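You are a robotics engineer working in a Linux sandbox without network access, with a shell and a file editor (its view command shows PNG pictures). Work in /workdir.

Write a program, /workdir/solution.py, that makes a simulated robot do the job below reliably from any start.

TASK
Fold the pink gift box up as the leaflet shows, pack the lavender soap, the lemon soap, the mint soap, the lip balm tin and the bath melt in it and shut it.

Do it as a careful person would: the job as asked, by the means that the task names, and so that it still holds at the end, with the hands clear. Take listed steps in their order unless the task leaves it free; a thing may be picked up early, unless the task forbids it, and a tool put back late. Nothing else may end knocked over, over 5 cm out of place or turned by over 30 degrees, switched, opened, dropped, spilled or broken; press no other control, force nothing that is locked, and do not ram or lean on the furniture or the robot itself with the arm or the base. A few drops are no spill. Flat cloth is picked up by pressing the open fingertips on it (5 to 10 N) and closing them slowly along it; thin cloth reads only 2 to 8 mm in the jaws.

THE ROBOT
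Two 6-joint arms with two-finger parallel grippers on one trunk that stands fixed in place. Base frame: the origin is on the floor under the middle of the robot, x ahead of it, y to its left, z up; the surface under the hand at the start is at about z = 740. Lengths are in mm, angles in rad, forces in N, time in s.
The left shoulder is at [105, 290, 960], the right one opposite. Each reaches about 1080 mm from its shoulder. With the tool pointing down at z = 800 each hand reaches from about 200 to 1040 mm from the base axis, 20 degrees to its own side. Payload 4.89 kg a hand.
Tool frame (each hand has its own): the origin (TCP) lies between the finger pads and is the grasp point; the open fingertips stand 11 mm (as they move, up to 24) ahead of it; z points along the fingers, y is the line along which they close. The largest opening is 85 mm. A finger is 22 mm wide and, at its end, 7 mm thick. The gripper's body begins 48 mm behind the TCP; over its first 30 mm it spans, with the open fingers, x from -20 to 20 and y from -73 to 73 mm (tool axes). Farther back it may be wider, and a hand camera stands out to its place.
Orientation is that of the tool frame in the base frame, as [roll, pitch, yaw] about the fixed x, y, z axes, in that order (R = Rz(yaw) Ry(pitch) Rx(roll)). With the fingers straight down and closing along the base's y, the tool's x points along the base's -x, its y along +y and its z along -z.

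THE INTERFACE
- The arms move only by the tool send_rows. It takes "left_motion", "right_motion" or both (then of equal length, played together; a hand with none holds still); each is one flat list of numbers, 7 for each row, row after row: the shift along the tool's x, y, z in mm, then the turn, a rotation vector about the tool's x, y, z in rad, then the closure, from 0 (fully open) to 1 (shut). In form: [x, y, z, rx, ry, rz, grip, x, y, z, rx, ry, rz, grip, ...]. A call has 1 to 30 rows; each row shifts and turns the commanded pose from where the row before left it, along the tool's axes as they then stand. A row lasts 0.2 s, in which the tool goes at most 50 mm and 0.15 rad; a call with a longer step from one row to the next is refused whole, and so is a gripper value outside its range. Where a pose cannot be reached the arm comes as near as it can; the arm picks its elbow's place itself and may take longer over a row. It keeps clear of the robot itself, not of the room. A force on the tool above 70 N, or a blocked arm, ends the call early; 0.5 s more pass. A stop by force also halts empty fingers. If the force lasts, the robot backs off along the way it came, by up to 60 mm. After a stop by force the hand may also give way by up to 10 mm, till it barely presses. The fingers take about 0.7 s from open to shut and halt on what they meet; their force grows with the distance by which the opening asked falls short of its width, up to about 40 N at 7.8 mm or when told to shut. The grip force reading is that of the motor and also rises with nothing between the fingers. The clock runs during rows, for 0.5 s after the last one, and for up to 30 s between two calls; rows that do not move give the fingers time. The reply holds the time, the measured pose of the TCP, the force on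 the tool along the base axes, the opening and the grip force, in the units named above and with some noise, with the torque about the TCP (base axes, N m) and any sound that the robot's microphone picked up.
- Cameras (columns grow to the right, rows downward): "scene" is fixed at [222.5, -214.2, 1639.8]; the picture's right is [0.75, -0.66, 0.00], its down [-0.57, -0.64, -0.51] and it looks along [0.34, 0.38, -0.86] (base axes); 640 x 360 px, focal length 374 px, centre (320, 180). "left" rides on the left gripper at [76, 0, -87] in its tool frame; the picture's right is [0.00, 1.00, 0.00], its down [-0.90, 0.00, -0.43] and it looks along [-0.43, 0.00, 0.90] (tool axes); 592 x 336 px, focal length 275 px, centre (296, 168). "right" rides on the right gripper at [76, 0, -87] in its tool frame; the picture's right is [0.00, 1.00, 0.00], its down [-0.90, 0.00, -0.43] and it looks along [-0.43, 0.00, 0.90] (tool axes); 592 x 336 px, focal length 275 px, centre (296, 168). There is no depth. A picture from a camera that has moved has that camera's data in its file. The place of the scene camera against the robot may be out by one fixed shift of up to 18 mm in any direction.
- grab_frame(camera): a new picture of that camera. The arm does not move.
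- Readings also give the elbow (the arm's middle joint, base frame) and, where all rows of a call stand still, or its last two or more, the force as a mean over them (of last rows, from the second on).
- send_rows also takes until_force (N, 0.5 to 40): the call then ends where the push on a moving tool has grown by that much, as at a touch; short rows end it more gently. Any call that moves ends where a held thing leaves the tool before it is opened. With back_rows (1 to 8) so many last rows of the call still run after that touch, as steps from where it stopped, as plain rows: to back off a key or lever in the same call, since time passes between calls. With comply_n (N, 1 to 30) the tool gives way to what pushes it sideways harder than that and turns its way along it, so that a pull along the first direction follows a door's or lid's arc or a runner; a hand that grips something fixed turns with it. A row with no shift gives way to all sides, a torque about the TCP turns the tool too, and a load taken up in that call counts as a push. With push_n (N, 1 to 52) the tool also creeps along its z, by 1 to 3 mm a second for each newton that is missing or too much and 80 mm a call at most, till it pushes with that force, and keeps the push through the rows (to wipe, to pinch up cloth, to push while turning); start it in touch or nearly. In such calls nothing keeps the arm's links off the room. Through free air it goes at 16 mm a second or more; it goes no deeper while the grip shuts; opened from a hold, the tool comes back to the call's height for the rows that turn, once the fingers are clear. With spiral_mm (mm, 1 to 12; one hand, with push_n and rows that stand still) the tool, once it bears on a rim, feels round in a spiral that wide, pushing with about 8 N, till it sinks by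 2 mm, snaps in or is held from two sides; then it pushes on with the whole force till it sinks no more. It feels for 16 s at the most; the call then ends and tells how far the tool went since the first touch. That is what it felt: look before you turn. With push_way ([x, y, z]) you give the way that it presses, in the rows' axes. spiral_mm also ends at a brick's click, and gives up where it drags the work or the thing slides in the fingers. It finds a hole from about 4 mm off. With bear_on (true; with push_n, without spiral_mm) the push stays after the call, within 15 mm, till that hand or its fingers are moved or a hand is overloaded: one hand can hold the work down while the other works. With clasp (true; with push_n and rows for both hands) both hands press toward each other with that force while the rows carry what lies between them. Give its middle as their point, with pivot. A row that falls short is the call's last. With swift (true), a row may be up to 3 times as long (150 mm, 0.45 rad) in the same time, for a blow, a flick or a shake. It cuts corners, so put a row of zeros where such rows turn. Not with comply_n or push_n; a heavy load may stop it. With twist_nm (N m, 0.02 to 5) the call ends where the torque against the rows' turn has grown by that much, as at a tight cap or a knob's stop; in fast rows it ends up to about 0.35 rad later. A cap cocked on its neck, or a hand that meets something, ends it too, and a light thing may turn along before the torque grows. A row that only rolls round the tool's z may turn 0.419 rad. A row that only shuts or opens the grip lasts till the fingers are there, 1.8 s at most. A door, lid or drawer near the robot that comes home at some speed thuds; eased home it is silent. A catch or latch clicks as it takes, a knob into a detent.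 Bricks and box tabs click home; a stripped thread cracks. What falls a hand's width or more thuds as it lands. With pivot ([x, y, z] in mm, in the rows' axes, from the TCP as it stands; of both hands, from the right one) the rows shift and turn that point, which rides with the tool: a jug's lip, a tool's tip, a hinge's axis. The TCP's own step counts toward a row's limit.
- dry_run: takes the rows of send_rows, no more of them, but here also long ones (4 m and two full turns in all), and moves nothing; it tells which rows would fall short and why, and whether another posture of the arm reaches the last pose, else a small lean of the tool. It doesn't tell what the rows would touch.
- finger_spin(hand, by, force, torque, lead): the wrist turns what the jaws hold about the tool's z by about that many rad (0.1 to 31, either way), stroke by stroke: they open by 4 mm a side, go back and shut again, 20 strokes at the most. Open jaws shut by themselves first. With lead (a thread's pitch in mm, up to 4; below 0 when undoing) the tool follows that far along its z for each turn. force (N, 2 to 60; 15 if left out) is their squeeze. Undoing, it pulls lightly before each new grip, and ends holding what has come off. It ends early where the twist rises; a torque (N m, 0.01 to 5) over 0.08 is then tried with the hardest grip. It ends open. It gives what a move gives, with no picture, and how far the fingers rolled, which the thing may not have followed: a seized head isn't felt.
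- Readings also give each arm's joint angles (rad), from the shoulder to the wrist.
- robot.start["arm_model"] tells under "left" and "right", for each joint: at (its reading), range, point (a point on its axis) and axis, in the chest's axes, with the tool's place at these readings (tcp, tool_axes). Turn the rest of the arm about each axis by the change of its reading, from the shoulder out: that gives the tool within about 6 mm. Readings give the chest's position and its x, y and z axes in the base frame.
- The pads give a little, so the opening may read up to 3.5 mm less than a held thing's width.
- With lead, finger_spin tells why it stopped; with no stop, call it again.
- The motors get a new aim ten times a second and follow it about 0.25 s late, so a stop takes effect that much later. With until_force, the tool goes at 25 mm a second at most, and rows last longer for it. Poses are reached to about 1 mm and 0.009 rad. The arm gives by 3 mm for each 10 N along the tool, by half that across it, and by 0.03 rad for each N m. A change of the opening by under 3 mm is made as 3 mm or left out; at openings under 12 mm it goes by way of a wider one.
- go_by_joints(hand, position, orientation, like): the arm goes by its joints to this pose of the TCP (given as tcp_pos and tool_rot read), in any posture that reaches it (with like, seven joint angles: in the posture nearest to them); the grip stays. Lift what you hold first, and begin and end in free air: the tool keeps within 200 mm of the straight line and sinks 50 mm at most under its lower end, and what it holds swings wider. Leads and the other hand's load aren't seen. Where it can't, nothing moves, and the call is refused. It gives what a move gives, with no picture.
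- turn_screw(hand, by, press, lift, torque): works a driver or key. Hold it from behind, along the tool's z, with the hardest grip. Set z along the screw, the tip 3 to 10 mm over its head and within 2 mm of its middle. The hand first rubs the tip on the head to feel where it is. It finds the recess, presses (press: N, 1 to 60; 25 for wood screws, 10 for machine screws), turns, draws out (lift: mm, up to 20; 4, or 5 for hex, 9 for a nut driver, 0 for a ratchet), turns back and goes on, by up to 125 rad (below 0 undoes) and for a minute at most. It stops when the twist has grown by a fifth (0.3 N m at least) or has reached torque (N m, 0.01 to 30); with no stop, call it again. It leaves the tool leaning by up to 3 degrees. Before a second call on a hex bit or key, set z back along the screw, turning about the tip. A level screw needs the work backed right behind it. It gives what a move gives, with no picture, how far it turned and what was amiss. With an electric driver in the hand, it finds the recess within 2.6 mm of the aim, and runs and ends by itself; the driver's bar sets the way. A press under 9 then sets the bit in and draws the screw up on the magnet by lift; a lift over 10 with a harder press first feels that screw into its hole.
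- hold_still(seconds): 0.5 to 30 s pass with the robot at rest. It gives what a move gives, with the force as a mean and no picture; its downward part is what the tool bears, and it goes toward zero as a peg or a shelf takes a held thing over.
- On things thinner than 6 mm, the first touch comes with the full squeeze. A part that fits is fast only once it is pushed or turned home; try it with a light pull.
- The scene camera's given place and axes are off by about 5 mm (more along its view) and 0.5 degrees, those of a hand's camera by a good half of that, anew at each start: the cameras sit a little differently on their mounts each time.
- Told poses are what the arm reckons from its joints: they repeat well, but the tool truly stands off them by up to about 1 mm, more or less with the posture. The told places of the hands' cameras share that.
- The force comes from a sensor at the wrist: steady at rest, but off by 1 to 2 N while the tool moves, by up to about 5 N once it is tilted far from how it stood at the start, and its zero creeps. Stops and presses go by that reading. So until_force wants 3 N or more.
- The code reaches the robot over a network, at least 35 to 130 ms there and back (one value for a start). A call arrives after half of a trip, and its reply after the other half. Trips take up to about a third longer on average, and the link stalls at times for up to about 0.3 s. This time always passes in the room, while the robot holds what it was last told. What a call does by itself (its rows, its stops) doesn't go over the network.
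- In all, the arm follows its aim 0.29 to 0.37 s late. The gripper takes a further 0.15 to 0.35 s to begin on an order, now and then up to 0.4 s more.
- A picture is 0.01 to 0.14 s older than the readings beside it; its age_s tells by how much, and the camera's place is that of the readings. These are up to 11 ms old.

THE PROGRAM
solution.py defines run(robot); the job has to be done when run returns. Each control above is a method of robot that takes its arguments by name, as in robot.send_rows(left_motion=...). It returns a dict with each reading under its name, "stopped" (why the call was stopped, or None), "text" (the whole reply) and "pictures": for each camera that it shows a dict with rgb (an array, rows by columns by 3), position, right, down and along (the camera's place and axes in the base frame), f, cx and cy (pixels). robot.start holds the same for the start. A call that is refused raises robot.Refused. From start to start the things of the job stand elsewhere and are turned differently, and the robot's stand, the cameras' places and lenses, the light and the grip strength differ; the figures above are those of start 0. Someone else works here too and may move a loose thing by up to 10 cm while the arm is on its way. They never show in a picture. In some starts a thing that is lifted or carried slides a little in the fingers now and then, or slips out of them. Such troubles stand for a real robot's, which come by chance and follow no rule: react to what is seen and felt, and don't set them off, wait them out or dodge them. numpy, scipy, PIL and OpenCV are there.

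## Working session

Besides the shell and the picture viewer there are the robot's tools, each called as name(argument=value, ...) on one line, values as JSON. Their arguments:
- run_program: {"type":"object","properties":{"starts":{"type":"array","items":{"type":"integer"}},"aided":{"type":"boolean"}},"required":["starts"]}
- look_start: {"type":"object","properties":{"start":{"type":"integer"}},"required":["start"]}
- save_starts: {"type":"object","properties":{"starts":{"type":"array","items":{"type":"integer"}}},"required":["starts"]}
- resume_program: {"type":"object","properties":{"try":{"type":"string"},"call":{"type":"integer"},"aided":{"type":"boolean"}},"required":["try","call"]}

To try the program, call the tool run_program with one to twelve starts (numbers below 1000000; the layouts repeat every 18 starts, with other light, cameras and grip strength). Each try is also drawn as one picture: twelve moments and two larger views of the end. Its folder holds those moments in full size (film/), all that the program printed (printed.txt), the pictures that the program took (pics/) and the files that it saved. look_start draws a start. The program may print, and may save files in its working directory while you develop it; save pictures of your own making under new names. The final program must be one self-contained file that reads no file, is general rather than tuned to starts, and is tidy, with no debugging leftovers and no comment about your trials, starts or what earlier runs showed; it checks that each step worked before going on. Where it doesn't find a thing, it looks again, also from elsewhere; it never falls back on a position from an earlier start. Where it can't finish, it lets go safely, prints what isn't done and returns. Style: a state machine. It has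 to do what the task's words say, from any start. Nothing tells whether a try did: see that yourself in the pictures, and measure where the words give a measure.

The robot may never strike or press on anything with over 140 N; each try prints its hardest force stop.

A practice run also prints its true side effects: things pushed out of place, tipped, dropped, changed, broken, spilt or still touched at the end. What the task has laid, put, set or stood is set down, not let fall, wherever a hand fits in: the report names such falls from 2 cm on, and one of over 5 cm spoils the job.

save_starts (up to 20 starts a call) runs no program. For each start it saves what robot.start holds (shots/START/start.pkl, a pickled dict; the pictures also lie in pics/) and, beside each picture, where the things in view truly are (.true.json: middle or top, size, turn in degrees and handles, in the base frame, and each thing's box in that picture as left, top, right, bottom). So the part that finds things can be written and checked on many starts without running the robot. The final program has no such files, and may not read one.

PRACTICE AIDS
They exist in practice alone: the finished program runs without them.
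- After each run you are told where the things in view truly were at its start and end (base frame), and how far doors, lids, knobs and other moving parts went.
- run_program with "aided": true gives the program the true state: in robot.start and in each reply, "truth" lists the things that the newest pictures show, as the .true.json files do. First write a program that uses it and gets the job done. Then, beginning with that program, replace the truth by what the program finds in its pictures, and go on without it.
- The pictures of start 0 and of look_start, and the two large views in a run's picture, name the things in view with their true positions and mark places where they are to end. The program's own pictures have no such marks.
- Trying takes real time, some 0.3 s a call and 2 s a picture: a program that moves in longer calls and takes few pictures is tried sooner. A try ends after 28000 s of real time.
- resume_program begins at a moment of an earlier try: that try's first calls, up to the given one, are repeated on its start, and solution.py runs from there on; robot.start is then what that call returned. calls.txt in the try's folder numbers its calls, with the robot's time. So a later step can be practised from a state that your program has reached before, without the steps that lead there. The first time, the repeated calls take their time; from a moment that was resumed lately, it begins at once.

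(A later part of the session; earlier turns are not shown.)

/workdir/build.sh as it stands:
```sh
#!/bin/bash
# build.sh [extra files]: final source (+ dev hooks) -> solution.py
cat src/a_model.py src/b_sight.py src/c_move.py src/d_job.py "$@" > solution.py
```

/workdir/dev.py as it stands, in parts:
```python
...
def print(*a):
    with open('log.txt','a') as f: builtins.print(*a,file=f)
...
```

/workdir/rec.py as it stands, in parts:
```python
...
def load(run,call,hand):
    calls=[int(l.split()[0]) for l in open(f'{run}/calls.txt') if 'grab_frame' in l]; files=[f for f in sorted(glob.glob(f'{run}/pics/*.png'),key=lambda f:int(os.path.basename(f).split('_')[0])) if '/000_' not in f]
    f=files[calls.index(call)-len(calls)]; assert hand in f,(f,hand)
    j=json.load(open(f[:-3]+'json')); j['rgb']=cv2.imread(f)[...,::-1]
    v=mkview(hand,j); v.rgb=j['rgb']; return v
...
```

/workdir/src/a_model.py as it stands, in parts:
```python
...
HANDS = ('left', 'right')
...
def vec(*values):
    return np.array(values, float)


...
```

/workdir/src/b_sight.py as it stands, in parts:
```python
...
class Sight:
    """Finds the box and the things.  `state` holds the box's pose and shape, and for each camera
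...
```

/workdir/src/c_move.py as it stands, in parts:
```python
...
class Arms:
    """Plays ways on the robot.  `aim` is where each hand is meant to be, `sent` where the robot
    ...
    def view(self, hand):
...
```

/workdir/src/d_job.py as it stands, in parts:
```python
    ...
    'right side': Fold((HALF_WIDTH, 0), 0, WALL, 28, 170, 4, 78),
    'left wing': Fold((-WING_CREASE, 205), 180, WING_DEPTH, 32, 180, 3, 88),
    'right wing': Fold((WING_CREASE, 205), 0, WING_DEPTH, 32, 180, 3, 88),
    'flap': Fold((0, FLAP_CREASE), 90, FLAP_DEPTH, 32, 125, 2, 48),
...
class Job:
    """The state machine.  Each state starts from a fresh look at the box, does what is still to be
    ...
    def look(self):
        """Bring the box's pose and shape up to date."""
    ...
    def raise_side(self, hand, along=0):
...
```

```bash
cd /workdir && sed -n '/== FRONT_WALL/,$p' runs/027_start0/log.txt | head -14 | cut -c1-150; echo; sed -n '/== FRONT_WALL/,$p' runs/027_start5/log.txt | head -16 | cut -c1-150; echo;  sed -n '/== FRONT_WALL/,/== TUCK/p' runs/027_start2/log.txt | cut -c1-150
```

```text
== FRONT_WALL after #72
#73 177s front_wall r (47.1 -168.1 138.5) F(-1 1 -1) w0/21
#74 180s hold l (4.4 9.6 44.5) F(-1 1 1) w0/31
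#75 181s hold l (4.4 9.6 44.3) F(-1 1 1) w0/32
Setback while raising the front wall: the card is not held down.
#76 184s let_go l (-10.7 29.5 200.3) F(0 1 0) w10/0 r (46.7 -168.1 199.9) F(-1 1 -1) w10/0
#77 189s views_from l (-110.4 27.2 220.4) F(0 0 -0) w85/0 r (109.7 27.7 219.8) F(-1 -0 -1) w85/0
  TRACK #79 ok=1 a=0.85 cpu 0.6 err (-0.8 -2.6 0.4) 
== FRONT_WALL after #79
#80 193s front_wall r (45.6 -168.4 136.1) F(-0 0 -1) w0/32
#81 196s hold l (4.7 9.7 40.4) F(-0 1 1) w0/32
#82 197s hold l (4.6 9.9 39.5) F(0 1 1) w0/32
Setback while raising the front wall: the card is not held down.
#83 199s let_go l (-3.8 19.8 60.8) F(-0 1 1) w10/0 r (45.7 -168.1 137.3) F(-1 1 -1) w10/0

== FRONT_WALL after #71
#72 167s front_wall r (-0.7 -196.0 80.8) F(0 -1 0) w0/30
#73 172s hold l (5.3 14.7 7.5) F(-0 -9 44) w0/27
#74 173s hold l (5.3 14.6 7.5) F(3 -5 44) w0/27
#75 174s pry r (0.2 -195.0 -0.6) F(-0 -1 0) w0/30
#76 176s pry r (0.3 -188.3 -0.1) F(0 -10 2) w0/27
#77 182s pry r (0.4 -159.9 44.0) F(2 -10 12) w0/27 wt=8 iw=61 x=466
#78 184s pry r (1.5 -198.6 6.2) F(0 -1 0) w0/30 wt=1 iw=28
#79 185s front_wall r (1.1 -194.5 4.5) F(-2 -1 -1) w0/29
#80 187s front_wall r (1.2 -107.0 42.1) F(-1 -4 -0) w0/27 fw=15 wt=12 iw=115 y=243
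#81 189s front_wall r (1.3 -170.7 44.5) F(-1 -1 -1) w0/30 fw=5 wt=1 iw=58
#82 194s views_from l (-109.6 32.0 219.6) F(-0 -0 0) w85/0 r (111.1 77.4 150.3) F(0 -0 1) w85/0
  TRACK #84 ok=1 a=0.84 cpu 0.6 err (0.1 0.7 -0.3) 
Setback while raising the front wall: the front wall has not come up.
#85 198s let_go l (-109.6 32.0 219.6) F(0 -1 -0) w85/0 r (110.8 87.6 200.6) F(0 -1 1) w85/0
#86 200s views_from l (-109.3 31.2 220.1) F(0 -0 0) w85/0 r (110.2 29.5 219.7) F(-1 0 -0) w85/0

== FRONT_WALL after #71
#72 172s front_wall r (0.4 -197.6 78.9) F(0 0 0) w0/24
#73 177s hold l (3.5 9.8 7.7) F(-6 -7 45) w0/22
#74 178s hold l (3.5 9.8 7.8) F(-3 -4 44) w0/22
#75 179s pry r (-0.3 -196.0 -0.2) F(0 -1 3) w0/25
#76 181s pry r (-0.2 -188.5 -0.1) F(1 -10 7) w0/22
#77 187s pry r (1.0 -158.7 37.3) F(-0 -5 3) w0/21 wt=13 iw=56 x=467 y=152
#78 189s pry r (1.2 -199.6 4.9) F(0 0 0) w0/24 wt=1 iw=26
#79 192s front_wall r (0.7 -166.4 13.0) F(1 -2 0) w0/22 fw=4 wt=4 iw=35
#80 194s front_wall r (0.1 -87.5 69.1) F(2 -2 3) w0/22 fw=72 wt=10 iw=48 lfe=88
#81 196s front_wall r (1.1 -194.1 64.9) F(0 1 1) w0/24 fw=33 wt=1 iw=26 lfe=85
#82 201s views_from l (-109.7 26.6 219.6) F(0 -0 0) w85/0 r (110.8 27.9 218.6) F(-0 0 0) w85/0 x=466
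  TRACK #84 ok=1 a=0.86 cpu 0.7 err (-0.1 -1.3 0.2) rs=92/87 
== TUCK after #84
```

```bash
cd /workdir && sed -n '/== LID_PARTS/,$p' runs/027_start1/log.txt | head -26 | cut -c1-130; echo; sed -n '/== LID_PARTS/,/== LOWER/p' runs/027_start2/log.txt | sed -n 15,28p | cut -c1-130; ls runs/027_start1/film
```

```text
== LID_PARTS after #119
#120 275s hold r (29.2 206.6 8.1) F(-1 -11 27) w0/16 x=449 y=123
#121 276s hold r (29.2 206.5 8.1) F(-3 -4 37) w0/16
#122 278s fold l (-147.8 219.5 80.3) F(0 0 0) w0/21
#123 280s pry l (-145.6 219.9 -0.4) F(-0 -0 1) w0/21
#124 282s pry l (-138.1 220.1 -0.3) F(-8 -1 2) w0/16
#125 286s pry l (-128.6 220.4 26.2) F(-26 -2 16) w0/16 lw=42 x=451 y=121
#126 288s pry l (-148.3 219.4 6.1) F(1 -0 1) w0/21 lw=17
#127 294s fold l (-73.2 221.0 5.7) F(1 0 6) w0/16 lw=172
#128 296s fold l (-126.8 219.4 76.0) F(1 -1 -1) w0/21 lw=98
#129 301s views_from l (-112.6 149.3 219.7) F(1 0 0) w85/0 r (107.8 150.8 219.6) F(-1 -0 -1) w85/0 x=465 y=130
  TRACK #131 ok=1 a=0.80 cpu 0.6 err (0.3 -16.8 -0.5) OVERRIDE
#132 305s hold r (29.4 207.2 8.4) F(-1 -10 24) w0/16 x=451 y=121
#133 306s hold r (29.4 207.1 8.2) F(-0 -6 37) w0/16
#134 310s fold l (-2.8 343.2 80.9) F(0 0 -0) w0/19
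#135 312s pry l (-2.9 341.8 -0.3) F(-0 0 0) w0/19
#136 313s pry l (-3.2 332.1 -0.5) F(1 1 0) w0/19
#137 315s pry l (-3.1 329.0 -0.4) F(0 1 0) w0/20
Setback while folding the lid's wings and flap: the panel's edge was not felt.
#138 319s let_go l (-2.8 328.9 199.8) F(1 0 0) w10/0 r (56.2 207.0 179.0) F(-0 -1 -5) w10/0
#139 325s views_from l (-109.9 149.6 220.7) F(0 0 0) w85/0 r (107.2 150.2 200.2) F(-0 -0 -0) w85/0 x=465 y=130
  TRACK #141 ok=1 a=0.84 cpu 0.7 err (0.3 -17.3 -0.5) OVERRIDE
== LID_PARTS after #141
#142 329s hold r (28.6 207.3 8.3) F(-1 -8 23) w0/16 x=451 y=121
#143 330s hold r (28.7 207.3 8.3) F(-2 -8 37) w0/16
#144 334s fold l (-3.1 343.9 79.8) F(0 0 0) w0/21

#133 328s fold l (-0.7 325.5 80.2) F(-1 0 1) w0/26
#134 331s pry l (-0.5 323.5 -0.2) F(2 -1 4) w0/26
#135 333s pry l (-1.0 318.2 -0.4) F(-1 11 1) w0/22
#136 338s pry l (-1.3 307.4 27.8) F(-2 20 13) w0/23 f=44 y=148
#137 339s pry l (-0.8 326.7 4.5) F(1 0 1) w0/26 f=19
#138 345s fold l (-0.2 265.2 25.7) F(0 3 3) w0/22 f=122
#139 347s fold l (-0.5 304.3 75.2) F(-0 -0 0) w0/26 f=66
#140 354s views_from l (-110.3 149.7 219.3) F(-0 0 0) w85/0 r (109.7 148.5 221.4) F(-0 0 0) w85/0
  TRACK #142 ok=1 a=0.88 cpu 0.7 err (0.5 -1.3 -0.0) lfe=84/90 rfe=84/90 
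#143 358s hold l (-15.2 194.3 7.7) F(-2 -6 37) w0/22
#144 359s hold l (-15.2 194.4 7.7) F(-1 -4 43) w0/22
#145 361s fold r (146.1 203.4 80.5) F(0 -0 0) w0/25
#146 363s pry r (143.8 203.4 0.3) F(0 0 1) w0/26
#147 365s pry r (137.7 203.3 0.0) F(10 -1 1) w0/22
00_0s.png
01_23s.png
02_52s.png
03_71s.png
04_91s.png
05_119s.png
06_149s.png
07_191s.png
08_235s.png
09_278s.png
10_348s.png
11_412s.png
```

View /workdir/runs/027_start0/film.png

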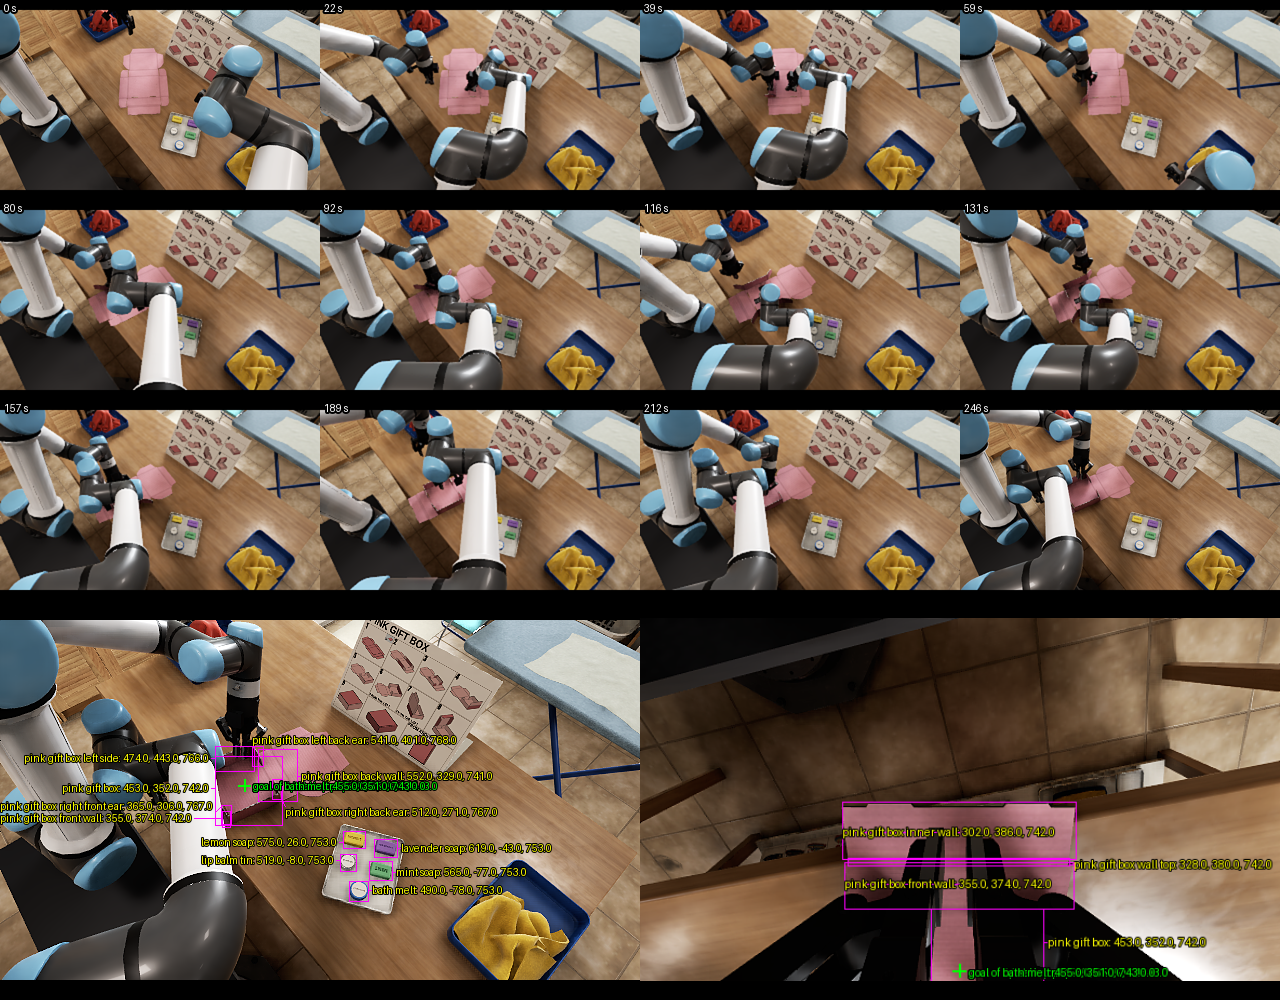

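```bash
cd /workdir && grep -l dry_run *.py runs/*/solution.py | head -3; grep -h -i -m3 "fall short\|would" runs/00*/printed.txt runs/01*/printed.txt | cut -c1-400 | head -5; sed -n 60,100p fake.py; echo; n=$(grep -n '== SHUT' runs/027_start3/log.txt | head -1 | cut -d: -f1); sed -n "$n,+18p" runs/027_start3/log.txt | cut -c1-170;  sed -n '/== SHUT/,$p' runs/027_start2/log.txt | cut -c1-170
```

```text
runs/003_start3/solution.py
                    k=abs(B[:,1]-s.leaf[1])<200+B[:,3]
                    if k.any(): s.note('leaf',((s.leaf[0]-B[k,0])*cos(36)+(B[k,2]-873)*sin(36)-B[k,3]).min())
        s.t+=.6; r={'stopped':None,'text':'click','time_s':s.t}
        for h in HANDS:
            p,R=s.cmd[h]; r.update({h+'_tcp_pos':p,h+'_tool_rot':Rotation.from_matrix(R).as_euler('xyz'),h+'_ft_force':[0,0,0],h+'_width':s.w[h]+5,h+'_finger_force':18})
        return r
class FF(np.ndarray):
    def __matmul__(s,o): return 10
Job.force=lambda s,h:vec(0,0,45).view(FF)
Arms.view=lambda s,h:None
def truths(n):
    T={}
    for c in ('scene','left','right'):
        for t in json.load(open(f'shots/{n}/pics/000_{c}.true.json'))['things']: T[t['name']]=t
    return T
realroom=Sight.room; realsearch=Sight.search; realtrack=Sight.track
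def one(n):
    st=pickle.load(open(f'shots/{n}/start.pkl','rb')); T=truths(n); b=T['pink gift box']
    Sight.track=realtrack; S=Sight(); V=[View(h,st['pictures'][h]) for h in HANDS]; realsearch(S,V); room=realroom(S,V)
    if glob.glob(f'rooms/{n}.npy'): room=np.load(f'rooms/{n}.npy')
    Sight.search=lambda s,v,c=():s.state.update(x=b['centre'][0],y=b['centre'][1],yaw=b['yaw']) or True
    Sight.track=Sight.calibrate=lambda *a:True; Sight.room=lambda *a:room; Sight.free_heading=lambda *a:40
    R=Fake(st); R.leaf=T.get('gift box leaflet',{}).get('centre'); J=Job(R); placed=set()
    def find(s,v,th,near,rad):
        if rad==14: return near if th.name in placed else None
        t=T.get(th.name,T.get('lemon soap',T.get('mint soap'))); return vec(*t['centre'][:2],t['yaw'])
    Sight.find=find; put=Job.put
    J.put=lambda th:(put(J,th),placed.add(th.name))
    state=State.SURVEY
    while state is not State.DONE:
        R.tag=state.name; state=getattr(J,state.name.lower())()
    lim={'ik':-1.5,'elbow':18,'gap':12,'self':10,'leaf':20}
    bad=['%s %s %.0f %s'%(k[0],k[1],v[0],v[2]) for k,v in R.worst.items() if v[0]<lim[k[1].split('_')[0]]]
    print(n,b['centre'][:2],b['yaw'],J.first_hand,[round(J.shape[k]) for k in Sight.POSE],'free %.0f'%clearance(room,J.sight.frame().outward(along_edges(WORK_AREA))),'t %.0f n %d'%(R.t,R.n),*['\n    '+x for x in bad],flush=True)
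for n in map(int,sys.argv[1:]): one(n)

== SHUT after #272
#273 627s bring_lid_over l (2.9 302.9 64.7) F(1 0 0) w85/0 r (2.0 -64.4 63.7) F(-0 1 -1) w0/17
#274 629s bring_lid_over r (1.6 -64.0 58.1) F(0 1 6) w0/11
#275 631s bring_lid_over l (2.4 107.0 129.3) F(-0 1 0) w85/0 ld=7
#276 633s bring_lid_over l (2.3 44.5 74.8) F(-0 1 3) w85/0 bw=90 ld=43 rbe=90
#277 635s bring_lid_over r (2.0 -103.3 72.6) F(-1 2 -2) w0/16 lbe=90
#278 637s guide_flap_in l (2.1 41.0 50.2) F(0 2 3) w85/1 ld=61 x=466 y=146
#279 640s guide_flap_in r (1.3 -81.7 67.2) F(0 -1 -1) w0/11 f=63
#280 641s guide_flap_in r (1.7 -70.1 62.9) F(1 -3 -1) w0/12 bw=88 f=80
#281 643s guide_flap_in l (2.7 42.1 51.3) F(1 7 17) w87/0 r (1.7 -69.7 53.3) F(1 -5 -1) w0/11 bw=84 ld=68
#282 645s guide_flap_in l (2.4 40.9 51.9) F(-3 6 32) w86/0 r (1.4 -75.4 51.6) F(1 -10 -4) w0/11 f=72
#283 646s guide_flap_in r (1.6 -136.3 105.4) F(-1 2 -1) w0/16 bw=90 ld=76 f=39
#284 649s guide_flap_in l (2.1 38.5 32.8) F(-0 1 3) w85/1 ld=85
#285 650s guide_flap_in l (2.0 38.7 33.1) F(-1 -1 11) w86/1 f=26
#286 651s guide_flap_in l (1.9 37.5 32.5) F(-2 -1 12) w86/2 f=17
#287 652s guide_flap_in l (1.6 49.2 83.1) F(0 0 0) w85/0 bw=83 ld=64 f=37
#288 659s views_from l (-108.5 34.9 220.3) F(0 0 0) w85/0 r (111.7 32.1 219.3) F(-0 0 -0) w85/0 ld=50 rbe=86
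  TRACK #290 ok=0 a=0.39 cpu 0.7 err (1.9 7.4 -0.4) ld=109/50 f=90/38 OVERRIDE
Setback while shutting the lid: the lid has not stayed shut.
== SHUT after #240
#241 563s bring_lid_over l (-1.6 294.2 73.8) F(1 1 1) w85/0 r (1.6 -66.9 63.7) F(0 0 1) w0/26
#242 565s bring_lid_over r (1.6 -66.7 57.0) F(1 -1 7) w0/22
#243 567s bring_lid_over l (0.1 105.2 129.6) F(0 2 2) w85/0 ld=6
#244 569s bring_lid_over l (0.9 42.4 75.2) F(1 2 3) w85/0 bw=90 ld=44 rbe=90
#245 571s bring_lid_over r (2.2 -105.5 72.6) F(1 0 -0) w0/26 lbe=90 y=147
#246 573s guide_flap_in l (1.1 39.2 49.8) F(1 2 5) w85/0 ld=61 x=462 y=146
#247 576s guide_flap_in r (2.1 -84.2 66.9) F(1 -0 0) w0/26
#248 578s guide_flap_in r (2.4 -71.4 62.9) F(2 -4 1) w0/22 f=88
#249 579s guide_flap_in l (1.2 38.0 47.9) F(1 3 10) w86/2 r (1.9 -71.0 54.9) F(0 -3 1) w0/22 ld=65 f=101
#250 581s guide_flap_in l (1.1 37.3 40.3) F(0 3 5) w86/2 r (1.6 -73.6 55.1) F(0 -2 0) w0/25 ld=75 f=105
#251 582s guide_flap_in r (2.9 -138.7 105.4) F(0 0 -0) w0/26 f=97
#252 584s guide_flap_in l (1.2 37.9 33.9) F(-0 2 3) w86/1 ld=84 x=461
#253 586s guide_flap_in l (1.9 37.9 30.8) F(0 2 3) w86/1 ld=89
#254 587s guide_flap_in l (1.2 37.7 29.2) F(1 2 3) w86/1
#255 588s guide_flap_in l (1.5 47.8 83.5) F(0 1 1) w85/0 bw=87 f=88
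#256 594s views_from l (-108.8 32.5 220.5) F(0 0 1) w85/0 r (111.1 31.5 219.8) F(-0 -0 -0) w85/0
  TRACK #258 ok=1 a=0.86 cpu 0.9 err (0.9 -0.6 0.3) lfe=84/90 rfe=84/90 
The box is folded, packed and shut.
```

```bash
cd /workdir && grep -B7 'Setback while raising' runs/027_start10/log.txt | cut -c1-140; echo; grep -B13 'Setback while raising' runs/027_start6/log.txt | cut -c1-140; echo; grep -h "TRACK" runs/027_start*/log.txt | grep -v "err (.* -1[5-9]\.[0-9] " | grep -E "OVERRIDE|ok=0" | cut -c1-140; echo; grep -h FIND runs/027_start[23]/log.txt | grep -E "OVERRIDE|r40" | cut -c1-100
```

```text
== SECOND_SIDE after #31
#32 68s raise_side l (-169.2 -0.2 149.7) F(1 0 0) w0/17
#33 71s hold r (16.7 -0.5 7.3) F(-1 -11 35) w0/14
#34 72s hold r (16.7 -0.5 7.3) F(-2 -5 40) w0/14
#35 74s fold l (-158.3 -0.4 79.5) F(0 -1 -0) w0/17
#36 77s pry l (-156.7 -0.3 -0.1) F(0 -0 5) w0/17
#37 78s pry l (-150.4 -0.1 -0.2) F(1 -0 3) w0/18 stopped in row 6 (left hand): the force on the tool passed its limit at 70 N (the readings 
Setback while raising the second side: stopped in row 6 (left hand): the force on the tool passed its limit at 70 N (the readings are from a
--
#83 185s hold l (3.9 11.6 7.9) F(-6 -10 45) w0/14
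#84 186s hold l (3.9 11.6 7.8) F(-4 -6 44) w0/14
#85 187s pry r (0.7 -195.6 -0.1) F(1 -1 6) w0/20
#86 189s pry r (0.6 -188.7 -0.1) F(0 -11 9) w0/14
#87 195s pry r (0.5 -161.2 36.3) F(-1 -5 3) w0/14 wt=13 iw=55 x=453 y=134
#88 197s pry r (0.6 -201.1 5.1) F(0 -0 1) w0/19 wt=1 iw=25
#89 199s front_wall r (0.8 -186.1 4.4) F(0 -0 2) w0/19 stopped in row 8 (right hand): the force on the tool passed its limit at 70 N (the re
Setback while raising the front wall: stopped in row 8 (right hand): the force on the tool passed its limit at 70 N (the readings are from a

#9 16s raise_side r (169.9 -0.3 149.6) F(-0 -0 0) w0/33
#10 21s hold l (-15.7 0.3 7.9) F(-3 7 37) w0/31
#11 22s hold l (-15.7 0.3 7.9) F(0 2 42) w0/31
#12 23s fold r (158.7 -1.0 80.6) F(-0 -0 -0) w0/33
#13 24s pry r (156.9 -1.1 -0.2) F(0 0 2) w0/33
#14 26s pry r (150.0 -0.9 0.2) F(9 1 0) w0/31
#15 31s pry r (130.4 0.7 28.8) F(-0 1 -0) w0/33 rs=4 x=474 y=113
#16 33s pry r (160.4 1.0 6.8) F(-0 -0 1) w0/33
#17 39s fold r (68.8 0.3 9.4) F(1 0 0) w0/33
#18 41s fold r (68.6 0.2 9.4) F(1 -0 0) w0/33
#19 43s fold r (128.7 0.8 77.0) F(0 0 0) w0/32
#20 48s views_from l (-28.8 135.5 220.9) F(-1 -0 0) w85/0 r (33.3 -76.0 219.7) F(1 -0 0) w85/0
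  TRACK #22 ok=1 a=0.92 cpu 0.5 err (-0.1 0.2 -0.1) 
Setback while raising the first side: the right side does not stand.

  TRACK #117 ok=1 a=0.89 cpu 0.6 err (1.7 -14.2 0.0) lfe=84/90 rfe=83/90 OVERRIDE
  TRACK #129 ok=1 a=0.88 cpu 0.6 err (0.8 -13.6 -0.3) OVERRIDE
  TRACK #139 ok=1 a=0.89 cpu 0.6 err (0.7 -13.8 -0.3) OVERRIDE
  TRACK #149 ok=1 a=0.88 cpu 0.6 err (0.9 -13.9 -0.3) OVERRIDE
  TRACK #159 ok=1 a=0.88 cpu 0.7 err (0.7 -13.6 -0.2) OVERRIDE
  TRACK #169 ok=1 a=0.89 cpu 0.7 err (0.7 -13.6 -0.2) OVERRIDE
  TRACK #118 ok=1 a=0.89 cpu 0.4 err (2.2 -12.6 -0.5) lfe=84/90 rfe=84/90 OVERRIDE
  TRACK #131 ok=1 a=0.87 cpu 0.6 err (0.8 -12.8 -0.6) OVERRIDE
  TRACK #141 ok=1 a=0.87 cpu 0.6 err (1.0 -12.9 -0.7) OVERRIDE
  TRACK #151 ok=1 a=0.88 cpu 0.7 err (1.3 -13.0 -0.7) OVERRIDE
  TRACK #161 ok=1 a=0.88 cpu 0.7 err (1.4 -13.4 -0.7) OVERRIDE
  TRACK #174 ok=1 a=0.87 cpu 0.7 err (1.3 -13.0 -0.6) OVERRIDE
  TRACK #186 ok=1 a=0.86 cpu 0.6 err (1.4 -13.3 -0.5) OVERRIDE
  TRACK #290 ok=0 a=0.39 cpu 0.7 err (1.9 7.4 -0.4) ld=109/50 f=90/38 OVERRIDE
  TRACK #294 ok=0 a=0.37 cpu 0.8 err (2.2 9.0 -0.2) ld=109/50 f=90/38 OVERRIDE
  TRACK #304 ok=1 a=0.47 cpu 0.8 err (1.8 15.6 1.2) ld=97/51 f=90/38 OVERRIDE
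  TRACK #314 ok=1 a=0.53 cpu 0.7 err (1.8 13.0 2.0) ld=106/51 f=90/38 OVERRIDE
  TRACK #324 ok=0 a=0.44 cpu 0.8 err (1.7 11.4 0.8) ld=108/51 f=90/38 OVERRIDE
  TRACK #99 ok=1 a=0.84 cpu 0.7 err (-0.5 0.2 -0.1) iw=2/58 OVERRIDE
  TRACK #122 ok=1 a=0.82 cpu 0.7 err (-0.1 0.0 -0.1) iw=-2/62 OVERRIDE
  TRACK #98 ok=1 a=0.82 cpu 0.7 err (-0.0 1.3 -0.2) iw=-4/58 OVERRIDE
  TRACK #86 ok=1 a=0.67 cpu 0.6 err (-4.0 0.0 -0.6) ls=92/83 OVERRIDE

  FIND #168 lavender soap r40 err(-1.9 -1.0 1.0) 
  FIND #183 lemon soap r40 err(-2.1 -1.3 0.0) 
  FIND #198 mint soap r40 err(-1.7 -0.8 0.0) 
  FIND #213 lip balm tin r40 err(1.0 1.5 0.0) 
  FIND #228 bath melt r40 err(-2.5 2.0 0.0) 
  FIND #200 lavender soap r40 err(1.5 2.4 0.0) 
  FIND #215 lemon soap r40 err(1.4 -2.7 0.0) 
  FIND #230 mint soap r40 err(1.1 -3.1 0.0) 
  FIND #241 lip balm tin r320 err(-26.9 72.7 0.0) OVERRIDE
  FIND #245 lip balm tin r40 err(3.0 3.0 0.0) 
  FIND #260 bath melt r40 err(-1.6 -1.6 0.0) 
```

```bash
cd /workdir && grep -n -B2 -A4 dry_run runs/003_start3/solution.py | cut -c1-200 | head -30; grep -v '^$' runs/003_start3/printed.txt | cut -c1-600 | head -8; n=$(grep -n '== SHUT' runs/027_start3/log.txt | sed -n 2p | cut -d: -f1); sed -n "$n,+9p" runs/027_start3/log.txt | cut -c1-170; for s in 1 3 6 10 12 15; do sed -n '/== TUCK/,/== BACK/p' runs/027_start$s/log.txt | grep -E "press_tabs|TRACK" | cut -c1-150; done | awk 'length<200' | grep -E "click|TRACK|fw=|wt=" 
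```

```text
58-    h.go('left',[((520,150,950),Rd)])
59-    p,R=look((520,-120,1000),(0,1,0),(-1,0,0))
60:    print(robot.dry_run(right_motion=[float(x) for r in h.rows('right',[(p,R)],1000,3)[0] for x in r])['text'])
61-    h.go('right',[(p,R)])
62-    for g in (0,.5,.8,1):
63-        h.go('left',[((520,150,950),Rd,g)]); h.pic('right')
64-    Rd=frame((0,0,-1),(0,1,0))
{'name': 'pink gift box', 'centre': [440.0, 228.0, 741.0], 'size': [183.0, 153.0, 3.0], 'yaw': -44.0, 'tilt': 0, 'foot_top_z': [740.0, 743.0]}
left t 2.2 p [ 503.7  293.6 1030. ] err [ 0.1 -0.2  0.1] rerr 0.006 F [0.4, 0.5, 0.8] w 85.1
[('pink gift box', [440.0, 228.0, 741.0], None), ('lavender soap', [401.0, -225.0, 753.0], None), ('inside', None, None), ('lemon soap', [481.0, -245.0, 753.0], None), ('mint soap', [416.0, -163.0, 753.0], None), ('lip balm tin', [497.0, -181.0, 753.0], None), ('bath melt', [470.0, -110.0, 753.0], None), ('yellow towel', [574.0, -474.0, 765.0], None), ('small towel tub', [600.0, -475.0, 762.0], None), ('back wall', [510.0, 301.0, 741.0], [493.0, 283.0, 741.0]), ('lid', [575.0, 370.0, 741.0], [526.0, 318.0, 741.0]), ('right back ear', [593.0, 221.0, 741.0], [575.0, 200.0, 741.0]), ('left back e
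left t 4.4 p [342.  213.4 820.3] err [-0.3  0.2  0.4] rerr 0.005 F [0.3, 1.0, 0.7] w 85.1
[('pink gift box', [440.0, 228.0, 741.0], None), ('lavender soap', [401.0, -225.0, 753.0], None), ('inside', None, None), ('lemon soap', [481.0, -245.0, 753.0], None), ('mint soap', [416.0, -163.0, 753.0], None), ('lip balm tin', [497.0, -181.0, 753.0], None), ('bath melt', [470.0, -110.0, 753.0], None), ('left front ear', [286.0, 233.0, 741.0], [305.0, 255.0, 741.0]), ('front wall', [371.0, 155.0, 741.0], [387.0, 172.0, 741.0]), ('wall top', [352.0, 135.0, 741.0], [354.0, 137.0, 741.0]), ('left side', [356.0, 307.0, 741.0], [374.0, 291.0, 741.0]), ('inner wall', [333.0, 115.0, 741.0], [349.0,
left t 5.9 p [428.4 129.8 820.2] err [-0.2 -0.   0.3] rerr 0.006 F [0.1, 0.7, 0.5] w 85.1
[('pink gift box', [440.0, 228.0, 741.0], None), ('lavender soap', [401.0, -225.0, 753.0], None), ('inside', None, None), ('lemon soap', [481.0, -245.0, 753.0], None), ('mint soap', [416.0, -163.0, 753.0], None), ('lip balm tin', [497.0, -181.0, 753.0], None), ('bath melt', [470.0, -110.0, 753.0], None), ('right front ear', [453.0, 74.0, 741.0], [474.0, 94.0, 741.0]), ('front wall', [371.0, 155.0, 741.0], [387.0, 172.0, 741.0]), ('wall top', [352.0, 135.0, 741.0], [354.0, 137.0, 741.0]), ('inner wall', [333.0, 115.0, 741.0], [349.0, 133.0, 741.0]), ('right side', [524.0, 148.0, 741.0], [506.0,
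left t 7.5 p [526.  216.9 820. ] err [-0.1  0.5  0.1] rerr 0.004 F [0.0, 0.6, 0.3] w 85.1
== SHUT after #294
#295 669s bring_lid_over l (1.2 241.7 121.3) F(0 0 1) w85/0 r (0.4 -64.9 64.2) F(-1 2 -2) w0/18
#296 671s bring_lid_over r (0.0 -64.8 58.0) F(-1 1 5) w0/10
#297 673s bring_lid_over l (-1.2 106.1 128.8) F(-0 1 1) w85/0
#298 675s bring_lid_over l (0.9 53.2 95.6) F(-5 23 58) w87/2 bw=64 ld=62 rw=104
#299 677s bring_lid_over r (-0.5 -104.1 73.4) F(-0 1 -1) w0/17 bw=67 lw=99
#300 679s guide_flap_in l (1.1 64.6 79.4) F(-1 1 2) w85/0 ld=59 rw=102 rbe=96 x=453 y=137 stopped in row 7 (left hand): the force on the tool passed its limit at 78 N (th
Setback while shutting the lid: stopped in row 7 (left hand): the force on the tool passed its limit at 78 N (the readings are from after the stop).
#301 682s let_go l (1.0 100.3 201.8) F(0 1 1) w85/0 r (0.4 -106.2 199.5) F(-0 1 -1) w10/0 bw=52 ld=51 lw=96 rw=98 rbe=88
#302 687s views_from l (-109.6 46.6 221.0) F(1 0 0) w85/0 r (109.9 45.2 219.7) F(1 0 -0) w85/0 rs=92
#97 224s press_tabs_home l (-34.9 -72.3 63.7) F(1 1 -1) w0/21 wt=51 x=450
#98 225s press_tabs_home l (-34.9 -72.2 59.7) F(1 0 11) w0/21 wt=55 iw=122
#99 227s press_tabs_home l (-34.8 -71.5 58.6) F(-1 1 19) w0/16 wt=68 iw=112
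#100 228s press_tabs_home l (-35.0 -71.5 57.3) F(-0 2 26) w0/16 wt=80 iw=100 heard: click, click
  TRACK #106 ok=1 a=0.90 cpu 0.7 err (1.3 -0.5 0.4) 
#97 232s press_tabs_home l (-35.0 -70.6 60.3) F(-0 -0 10) w0/17 wt=55 x=467
#98 234s press_tabs_home l (-35.2 -70.2 59.7) F(-1 1 18) w0/17 wt=60 iw=119
#99 235s press_tabs_home l (-35.1 -70.0 57.6) F(-0 2 25) w0/12 wt=81 iw=100 heard: click, click
  TRACK #105 ok=1 a=0.90 cpu 0.7 err (1.6 1.6 -0.2) lfe=84/90 rfe=84/90 
#119 277s press_tabs_home l (-36.5 -71.9 57.9) F(1 -7 44) w0/30 wt=76 iw=104
#120 278s press_tabs_home l (-36.5 -71.6 57.3) F(-0 -9 56) w0/31 wt=80 iw=100 heard: click, click
#121 280s press_tabs_home r (29.2 -74.0 22.0) F(0 1 -0) w22/0 wt=92 iw=88
  TRACK #126 ok=1 a=0.89 cpu 0.6 err (-0.1 -0.7 -0.5) wt=80/91 iw=99/88 
#115 264s press_tabs_home l (-35.7 -72.2 64.2) F(2 -2 1) w0/19 wt=52 iw=122
#116 266s press_tabs_home l (-36.4 -71.0 60.2) F(2 -1 12) w0/14 wt=57
#118 269s press_tabs_home l (-36.1 -70.7 57.6) F(0 1 29) w0/15 wt=78 iw=102
#119 270s press_tabs_home l (-36.2 -70.7 57.4) F(-0 -0 40) w0/14 wt=81 iw=99 heard: click, click
#120 272s press_tabs_home r (30.2 -74.0 19.3) F(-0 0 0) w21/0 wt=86 iw=94
  TRACK #125 ok=1 a=0.88 cpu 0.5 err (0.6 -0.2 -0.3) wt=80/85 rfe=84/90 
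#97 218s press_tabs_home l (-35.4 -71.3 60.1) F(0 -0 10) w0/15 wt=56
#99 220s press_tabs_home l (-34.3 -71.0 57.5) F(0 1 26) w0/14 wt=77 iw=103
#100 221s press_tabs_home l (-34.3 -71.0 57.1) F(-0 1 34) w0/15 wt=81 iw=100 heard: click, click
#101 223s press_tabs_home r (30.4 -73.8 20.5) F(0 0 0) w21/0 wt=84 iw=97
  TRACK #106 ok=1 a=0.90 cpu 0.7 err (0.8 -0.4 0.5) lfe=84/90 rfe=84/90 
#95 219s press_tabs_home l (-35.7 -70.5 64.8) F(0 1 1) w0/23 wt=53
#96 221s press_tabs_home l (-35.9 -70.3 60.2) F(-0 0 11) w0/23 wt=56
#97 223s press_tabs_home l (-35.6 -70.0 59.2) F(-2 1 21) w0/23 wt=65 iw=115
#98 224s press_tabs_home l (-35.9 -69.6 56.2) F(-3 2 24) w0/23 wt=81 iw=100 heard: click, click
  TRACK #104 ok=1 a=0.90 cpu 0.7 err (1.5 1.5 0.2) lfe=84/90 rfe=83/90 
```

```bash
cd /workdir && grep -v -E "^(\[|\{|left t|right t)" runs/003_start3/printed.txt | cut -c1-700 | head; python3 - <<'E'
import json,pickle,numpy as np
for n in range(18):
    T={}
    for c in ('scene','left','right'):
        for t in json.load(open(f'shots/{n}/pics/000_{c}.true.json'))['things']: T[t['name']]=t
    g=lambda k:(T[k]['centre'][:2],T[k]['yaw']) if k in T else None
    print(n,g('pink gift box'),'tray',g('white treat tray'),'leaf',g('gift box leaflet'),[ (k,T[k]['centre'][:2]) for k in T if 'tub' in k])
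print(T['white treat tray']['size'],T['gift box leaflet']['size'])
st=pickle.load(open('shots/0/start.pkl','rb'))
for h in ('left','right'): print({k:np.round(v,2).tolist() for k,v in st['arm_model'][h].items() if k in('range','point','axis','tcp')})
E
```

```text
every row is in reach
0 ([579.0, 308.0], -38.0) tray ([544.0, -43.0], 123.0) leaf None []
1 ([439.0, 111.0], -75.0) tray None leaf None [('small towel tub', [600.0, -475.0])]
2 ([477.0, 178.0], -69.0) tray None leaf ([914.0, 160.0], -93.0) [('small towel tub', [650.0, -525.0])]
3 ([440.0, 228.0], -44.0) tray None leaf ([880.0, 200.0], -87.0) [('small towel tub', [600.0, -475.0])]
4 ([446.0, 214.0], -78.0) tray None leaf None []
5 ([490.0, 186.0], -117.0) tray ([572.0, -115.0], -139.0) leaf None []
6 ([477.0, 114.0], 19.0) tray None leaf None [('small towel tub', [700.0, -475.0])]
7 ([514.0, 164.0], -2.0) tray ([494.0, -244.0], 84.0) leaf None [('small towel tub', [650.0, -525.0])]
8 ([531.0, 132.0], -97.0) tray None leaf None []
9 ([454.0, 233.0], 14.0) tray ([418.0, -79.0], -72.0) leaf ([928.0, 307.0], -94.0) [('small towel tub', [650.0, -375.0])]
10 ([452.0, 177.0], -30.0) tray None leaf None [('small towel tub', [650.0, -525.0])]
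11 ([453.0, 192.0], -105.0) tray ([444.0, -154.0], -153.0) leaf None [('small towel tub', [650.0, -425.0])]
12 ([472.0, 88.0], -54.0) tray None leaf ([875.0, 85.0], -88.0) [('small towel tub', [600.0, -525.0])]
13 ([447.0, 172.0], -64.0) tray ([453.0, -121.0], 144.0) leaf None [('small towel tub', [650.0, -425.0])]
14 ([480.0, 222.0], -107.0) tray ([412.0, -62.0], -75.0) leaf None []
15 ([559.0, 80.0], -77.0) tray None leaf None []
16 ([451.0, 358.0], -82.0) tray None leaf None []
17 ([464.0, 258.0], -29.0) tray ([481.0, -200.0], 62.0) leaf None []Traceback (most recent call last):
  File "<stdin>", line 8, in <module>
KeyError: 'gift box leaflet'
```

```bash
cd /workdir && cat > dry.py <<'E'

import json,time
def require(c,m): pass
class Rec:
    Refused=Exception
    def __init__(s,st):
        s.start=st; s.cmd={h:(np.array(st[h+'_tcp_pos']),Rotation.from_euler('xyz',st[h+'_tool_rot']).as_matrix()) for h in HANDS}; s.w={h:85 for h in HANDS}; s.trace=[]
    def send_rows(s,left_motion=None,right_motion=None,**kw):
        import sys
        f=sys._getframe(1)
        while not isinstance(f.f_locals.get('self'),Job): f=f.f_back
        M={h:np.reshape(m,(-1,7)) for h,m in zip(HANDS,(left_motion,right_motion)) if m}; n=len(next(iter(M.values())))
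        for i in range(n):
            for h,m in M.items():
                r=m[i]; p,R=s.cmd[h]; s.cmd[h]=(p+R@r[:3],R@Rotation.from_rotvec(r[3:6]).as_matrix()); s.w[h]=85*(1-r[6])
            s.trace.append((dict(s.cmd),dict(s.w),'%s:%d'%(f.f_code.co_name,f.f_lineno)))
        r={'stopped':None,'text':'click'}
        for h in HANDS:
            p,R=s.cmd[h]; r.update({h+'_tcp_pos':p,h+'_tool_rot':Rotation.from_matrix(R).as_euler('xyz'),h+'_ft_force':[0,0,0],h+'_width':s.w[h]+5,h+'_finger_force':18})
        return r
class FF(np.ndarray):
    def __matmul__(s,o): return 10
Job.force=lambda s,h:vec(0,0,45).view(FF)
Arms.view=lambda s,h:None
Sight.track=lambda *a:True
def simplify(T,n):
    P=np.array([np.concatenate([np.r_[c[h][0],c[h][0]-150*c[h][1][:,2],c[h][0]+80*c[h][1][:,0]] for h in HANDS]) for c,_,_ in T]); keep=[0,len(T)-1]
    while len(keep)<n:
        best=(6,None)
        for a,b in zip(keep,keep[1:]):
            if b-a>1:
                d=P[b]-P[a]; t=np.clip((P[a:b]-P[a])@d/(d@d+1e-9),0,1); e=np.linalg.norm(P[a:b]-P[a]-t[:,None]*d,axis=1)
                if e.max()>best[0]: best=(e.max(),a+int(e.argmax()))
        if best[1] is None: break
        keep=sorted(keep+[best[1]])
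    return [T[i] for i in keep]
def stages(J):
    sh=J.shape
    yield 'sideL',lambda:J.raise_side('left')
    yield 'sideR',lambda:J.raise_side('right')
    for h in HANDS:
        for hh in HANDS: sh.update({f'{hh} {e} ear':-39 if hh==h else 86 for e in('front','back')})
        yield 'ears'+h[0].upper(),J.ears
    yield 'front',J.front_wall
    yield 'tuck',J.tuck
    yield 'back',J.back_wall
    for k in('left wing','flap','right wing'):
        sh.update({'left wing':97,'flap':63,'right wing':97}); sh[k]=0
        yield k.replace(' ',''),J.lid_parts
    yield 'lower',J.lower
    yield 'shut',J.shut
def run(robot):
    st=robot.start; out=open('dry.jsonl','w')
    for pose in CANDS:
        R=Rec(st); J=Job(R); J.shape.update(zip(Sight.POSE,pose)); J.look()
        for name,f in stages(J):
            R.trace=R.trace[-1:]; f()
            if ONLY and name not in ONLY: continue
            T=simplify(R.trace,26); m={}
            for h in HANDS:
                p,A=np.array(st[h+'_tcp_pos']),Rotation.from_euler('xyz',st[h+'_tool_rot']).as_matrix(); m[h+'_motion']=[]
                for c,w,_ in T:
                    m[h+'_motion']+=[float(x) for x in(*A.T@(c[h][0]-p),*Rotation.from_matrix(A.T@c[h][1]).as_rotvec(),np.clip(1-w[h]/85,0,1))]; p,A=c[h]
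            t=time.time()
            try: text=robot.dry_run(**m)['text']
            except robot.Refused as e: text='REFUSED '+str(e)
            out.write(json.dumps(dict(pose=pose,stage=name,text=text,lines=[l for _,_,l in T],dt=time.time()-t))+'\n'); out.flush()
E
cat > cfg.py <<'E'
ONLY=None
CANDS=[(465,150,-69),(465,240,-95),(465,315,-100),(520,300,-55)]
E
./build.sh dry.py cfg.py; python3 - <<'E'
import pickle,solution
class R:
    start=pickle.load(open('shots/0/start.pkl','rb')); Refused=KeyError
    def dry_run(s,**k): return {'text':str(len(k['left_motion'])//7)}
solution.run(R())
E
wc -l dry.jsonl; head -c 600 dry.jsonl
```

```text
48 dry.jsonl
{"pose": [465, 150, -69], "stage": "sideL", "text": "24", "lines": ["views_from:775", "raise_side:886", "hold:820", "hold:820", "fold:863", "pry:835", "pry:852", "pry:852", "pry:854", "pry:854", "pry:854", "fold:877", "fold:877", "fold:877", "fold:877", "fold:877", "fold:879", "fold:879", "fold:879", "fold:879", "views_from:775", "views_from:775", "views_from:775", "views_from:775"], "dt": 1.9788742065429688e-05}
{"pose": [465, 150, -69], "stage": "sideR", "text": "24", "lines": ["views_from:775", "raise_side:886", "hold:820", "hold:820", "fold:863", "pry:835", "pry:852", "pry:852", "pry:854",
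```

run_program(starts=[0])

```text
start 0: the program ran to its end; ended at 8 s after 48 calls; force stops 0; side effects: none; picture: runs/028_start0/film.png
truly, at the start (base frame, mm): pink gift box middle [579.0, 308.0, 741.0], turned -38.0 degrees; lavender soap middle [619.0, -43.0, 753.0], turned 123.0 degrees; pink gift box inside top [580.0, 309.0, 743.0], turned -38.0 degrees; lemon soap middle [575.0, 26.0, 753.0], turned 123.0 degrees; mint soap middle [565.0, -77.0, 753.0], turned 123.0 degrees; lip balm tin middle [519.0, -8.0, 753.0], turned 123.0 degrees; bath melt middle [490.0, -78.0, 753.0], turned 123.0 degrees; pink gift box left lid wing middle [619.0, 530.0, 741.0], turned to 0.0 degrees (shut 90.0, open 0.0); pink gift box left back ear middle [549.0, 458.0, 741.0], turned to 0.0 degrees (shut 90.0, open 0.0); pink gift box lid middle [700.0, 463.0, 741.0], turned to 0.0 degrees (shut 90.0, open 0.0); pink gift box back wall middle [641.0, 387.0, 741.0], turned to -0.0 degrees (shut 90.0, open 0.0); pink gift box lid flap middle [756.0, 534.0, 741.0], turned to 0.0 degrees (shut 90.0, open 0.0); pink gift box left side middle [488.0, 379.0, 741.0], turned to 0.0 degrees (shut 90.0, open 0.0); white treat tray middle [544.0, -43.0, 747.0], turned 123.0 degrees; pink gift box right lid wing middle [784.0, 400.0, 741.0], turned to 0.0 degrees (shut 90.0, open 0.0); pink gift box right back ear middle [731.0, 316.0, 741.0], turned to 0.0 degrees (shut 90.0, open 0.0)
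truly, at the end (base frame, mm): pink gift box middle [579.0, 308.0, 741.0], turned -38.0 degrees; lavender soap middle [619.0, -43.0, 753.0], turned 123.0 degrees; pink gift box inside top [580.0, 309.0, 743.0], turned -38.0 degrees; lemon soap middle [575.0, 26.0, 753.0], turned 123.0 degrees; mint soap middle [565.0, -77.0, 753.0], turned 123.0 degrees; lip balm tin middle [519.0, -8.0, 753.0], turned 123.0 degrees; bath melt middle [490.0, -78.0, 753.0], turned 123.0 degrees; pink gift box left lid wing middle [619.0, 530.0, 741.0], turned to 0.0 degrees (shut 90.0, open 0.0); pink gift box left back ear middle [549.0, 458.0, 741.0], turned to 0.0 degrees (shut 90.0, open 0.0); pink gift box lid middle [700.0, 463.0, 741.0], turned to 0.0 degrees (shut 90.0, open 0.0); pink gift box back wall middle [641.0, 387.0, 741.0], turned to -0.0 degrees (shut 90.0, open 0.0); pink gift box lid flap middle [756.0, 534.0, 741.0], turned to 0.0 degrees (shut 90.0, open 0.0); pink gift box left side middle [488.0, 379.0, 741.0], turned to 0.0 degrees (shut 90.0, open 0.0); white treat tray middle [544.0, -43.0, 747.0], turned 123.0 degrees; pink gift box right lid wing middle [784.0, 400.0, 741.0], turned to 0.0 degrees (shut 90.0, open 0.0); pink gift box right back ear middle [731.0, 316.0, 741.0], turned to 0.0 degrees (shut 90.0, open 0.0)
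truly, parts that move: pink gift box left lid wing turns from 90 (shut) to 0 (open) degrees: 0 at the start, 0 to 0 on the way, 0 at the end; pink gift box left back ear turns from 90 (shut) to 0 (open) degrees: 0 at the start, 0 to 0 on the way, 0 at the end; pink gift box lid turns from 90 (shut) to 0 (open) degrees: 0 at the start, 0 to 0 on the way, 0 at the end; pink gift box back wall turns from 90 (shut) to 0 (open) degrees: -0 at the start, -0 to -0 on the way, -0 at the end; pink gift box lid flap turns from 90 (shut) to 0 (open) degrees: 0 at the start, 0 to 0 on the way, 0 at the end; pink gift box left side turns from 90 (shut) to 0 (open) degrees: 0 at the start, 0 to 0 on the way, 0 at the end; pink gift box right lid wing turns from 90 (shut) to 0 (open) degrees: 0 at the start, 0 to 0 on the way, 0 at the end; pink gift box right back ear turns from 90 (shut) to 0 (open) degrees: 0 at the start, 0 to 0 on the way, 0 at the end
```

```bash
cd /workdir && python3 - <<'E'
import json
L=[json.loads(l) for l in open('runs/028_start0/dry.jsonl')]
print(sum(l['dt'] for l in L)/len(L))
for l in L:
    if l['text']!='every row is in reach': print(l['pose'],l['stage'],len(l['lines']),l['text'][:520].replace('\n',' | '))
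E
```

```text
1.0465444773435593
[465, 240, -95] front 26 right hand would fall short: row 15, 16, 17, 19, 20, 21, 22 (row 15: the arm would meet the other arm; short by 4.0 mm and 0.192 rad; another posture of the arm reaches the last pose)
[465, 240, -95] tuck 26 left hand would fall short: row 4, 5, 6, 7, 8 (row 4: the arm would meet the other arm; short by 24.0 mm and 0.14 rad; another posture of the arm reaches the last pose) | right hand would fall short: row 7 (row 7: the arm would meet the other arm; short by 66.0 mm and 0.0 rad; another posture of the arm reaches the last pose)
[465, 240, -95] shut 26 left hand would fall short: row 2, 3 (row 2: the arm would meet the other arm; short by 16.0 mm and 0.017 rad; another posture of the arm reaches the last pose) | right hand would fall short: row 3, 14, 15 (row 3: the arm would meet the other arm; short by 57.0 mm and 0.419 rad; another posture of the arm reaches the last pose)
[465, 315, -100] front 26 left hand would fall short: row 7 (row 7: the arm would meet the other arm; short by 27.0 mm and 0.0 rad; another posture of the arm reaches the last pose) | right hand would fall short: row 15, 16, 17, 18, 20, 21, 22, 23, 24 (row 15: the arm would meet the other arm; short by 8.0 mm and 0.419 rad; another posture of the arm reaches the last pose)
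[465, 315, -100] tuck 26 left hand would fall short: row 3, 4, 5, 6, 7 (row 3: the arm would meet the other arm; short by 26.0 mm and 0.157 rad; another posture of the arm reaches the last pose) | right hand would fall short: row 2, 7 (row 2: the arm would meet the other arm; short by 4.0 mm and 0.0 rad; another posture of the arm reaches the last pose)
[465, 315, -100] shut 26 left hand would fall short: row 2, 3 (row 2: the arm would meet the other arm; short by 61.0 mm and 0.035 rad; another posture of the arm reaches the last pose) | right hand would fall short: row 3, 14, 15, 21, 22 (row 3: the arm would meet the other arm; short by 43.0 mm and 0.314 rad; another posture of the arm reaches the last pose)
[520, 300, -55] earsR 26 right hand would fall short: row 16, 17, 21, 22, 23 (row 16: joint 3 at its end (1 is at the shoulder); short by 22.0 mm and 0.0 rad; another posture of the arm reaches the last pose)
[520, 300, -55] back 23 right hand would fall short: row 2, 3, 4, 5, 6, 7, 8, 9, 10, 11, 12, 13, 14, 15, 16, 17, 18, 19, 20 (row 2: joint 3 at its end (1 is at the shoulder); short by 30.0 mm and 0.087 rad; another posture of the arm reaches the last pose)
[520, 300, -55] leftwing 24 right hand would fall short: row 2, 3, 4, 5, 6, 7, 8, 9, 10, 11, 12, 13, 14, 15, 16, 17, 18, 19, 20, 21, 22, 23 (row 2: joint 3 at its end (1 is at the shoulder); short by 11.0 mm and 0.035 rad; another posture of the arm reaches the last pose)
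[520, 300, -55] flap 24 right hand would fall short: row 2, 3, 4, 5, 6, 7, 8, 9, 10, 11, 12, 13, 14, 15, 16, 17, 18, 19, 20, 21, 22 (row 2: joint 3 at its end (1 is at the shoulder); short by 11.0 mm and 0.035 rad; another posture of the arm reaches the last pose)
[520, 300, -55] rightwing 23 right hand would fall short: row 4, 5, 6, 7, 8, 9, 10, 11, 12, 13, 14, 15, 16, 17, 18, 19, 20, 21, 22 (row 4: joint 3 at its end (1 is at the shoulder); short by 141.0 mm and 0.0 rad; another posture of the arm reaches the last pose)
```

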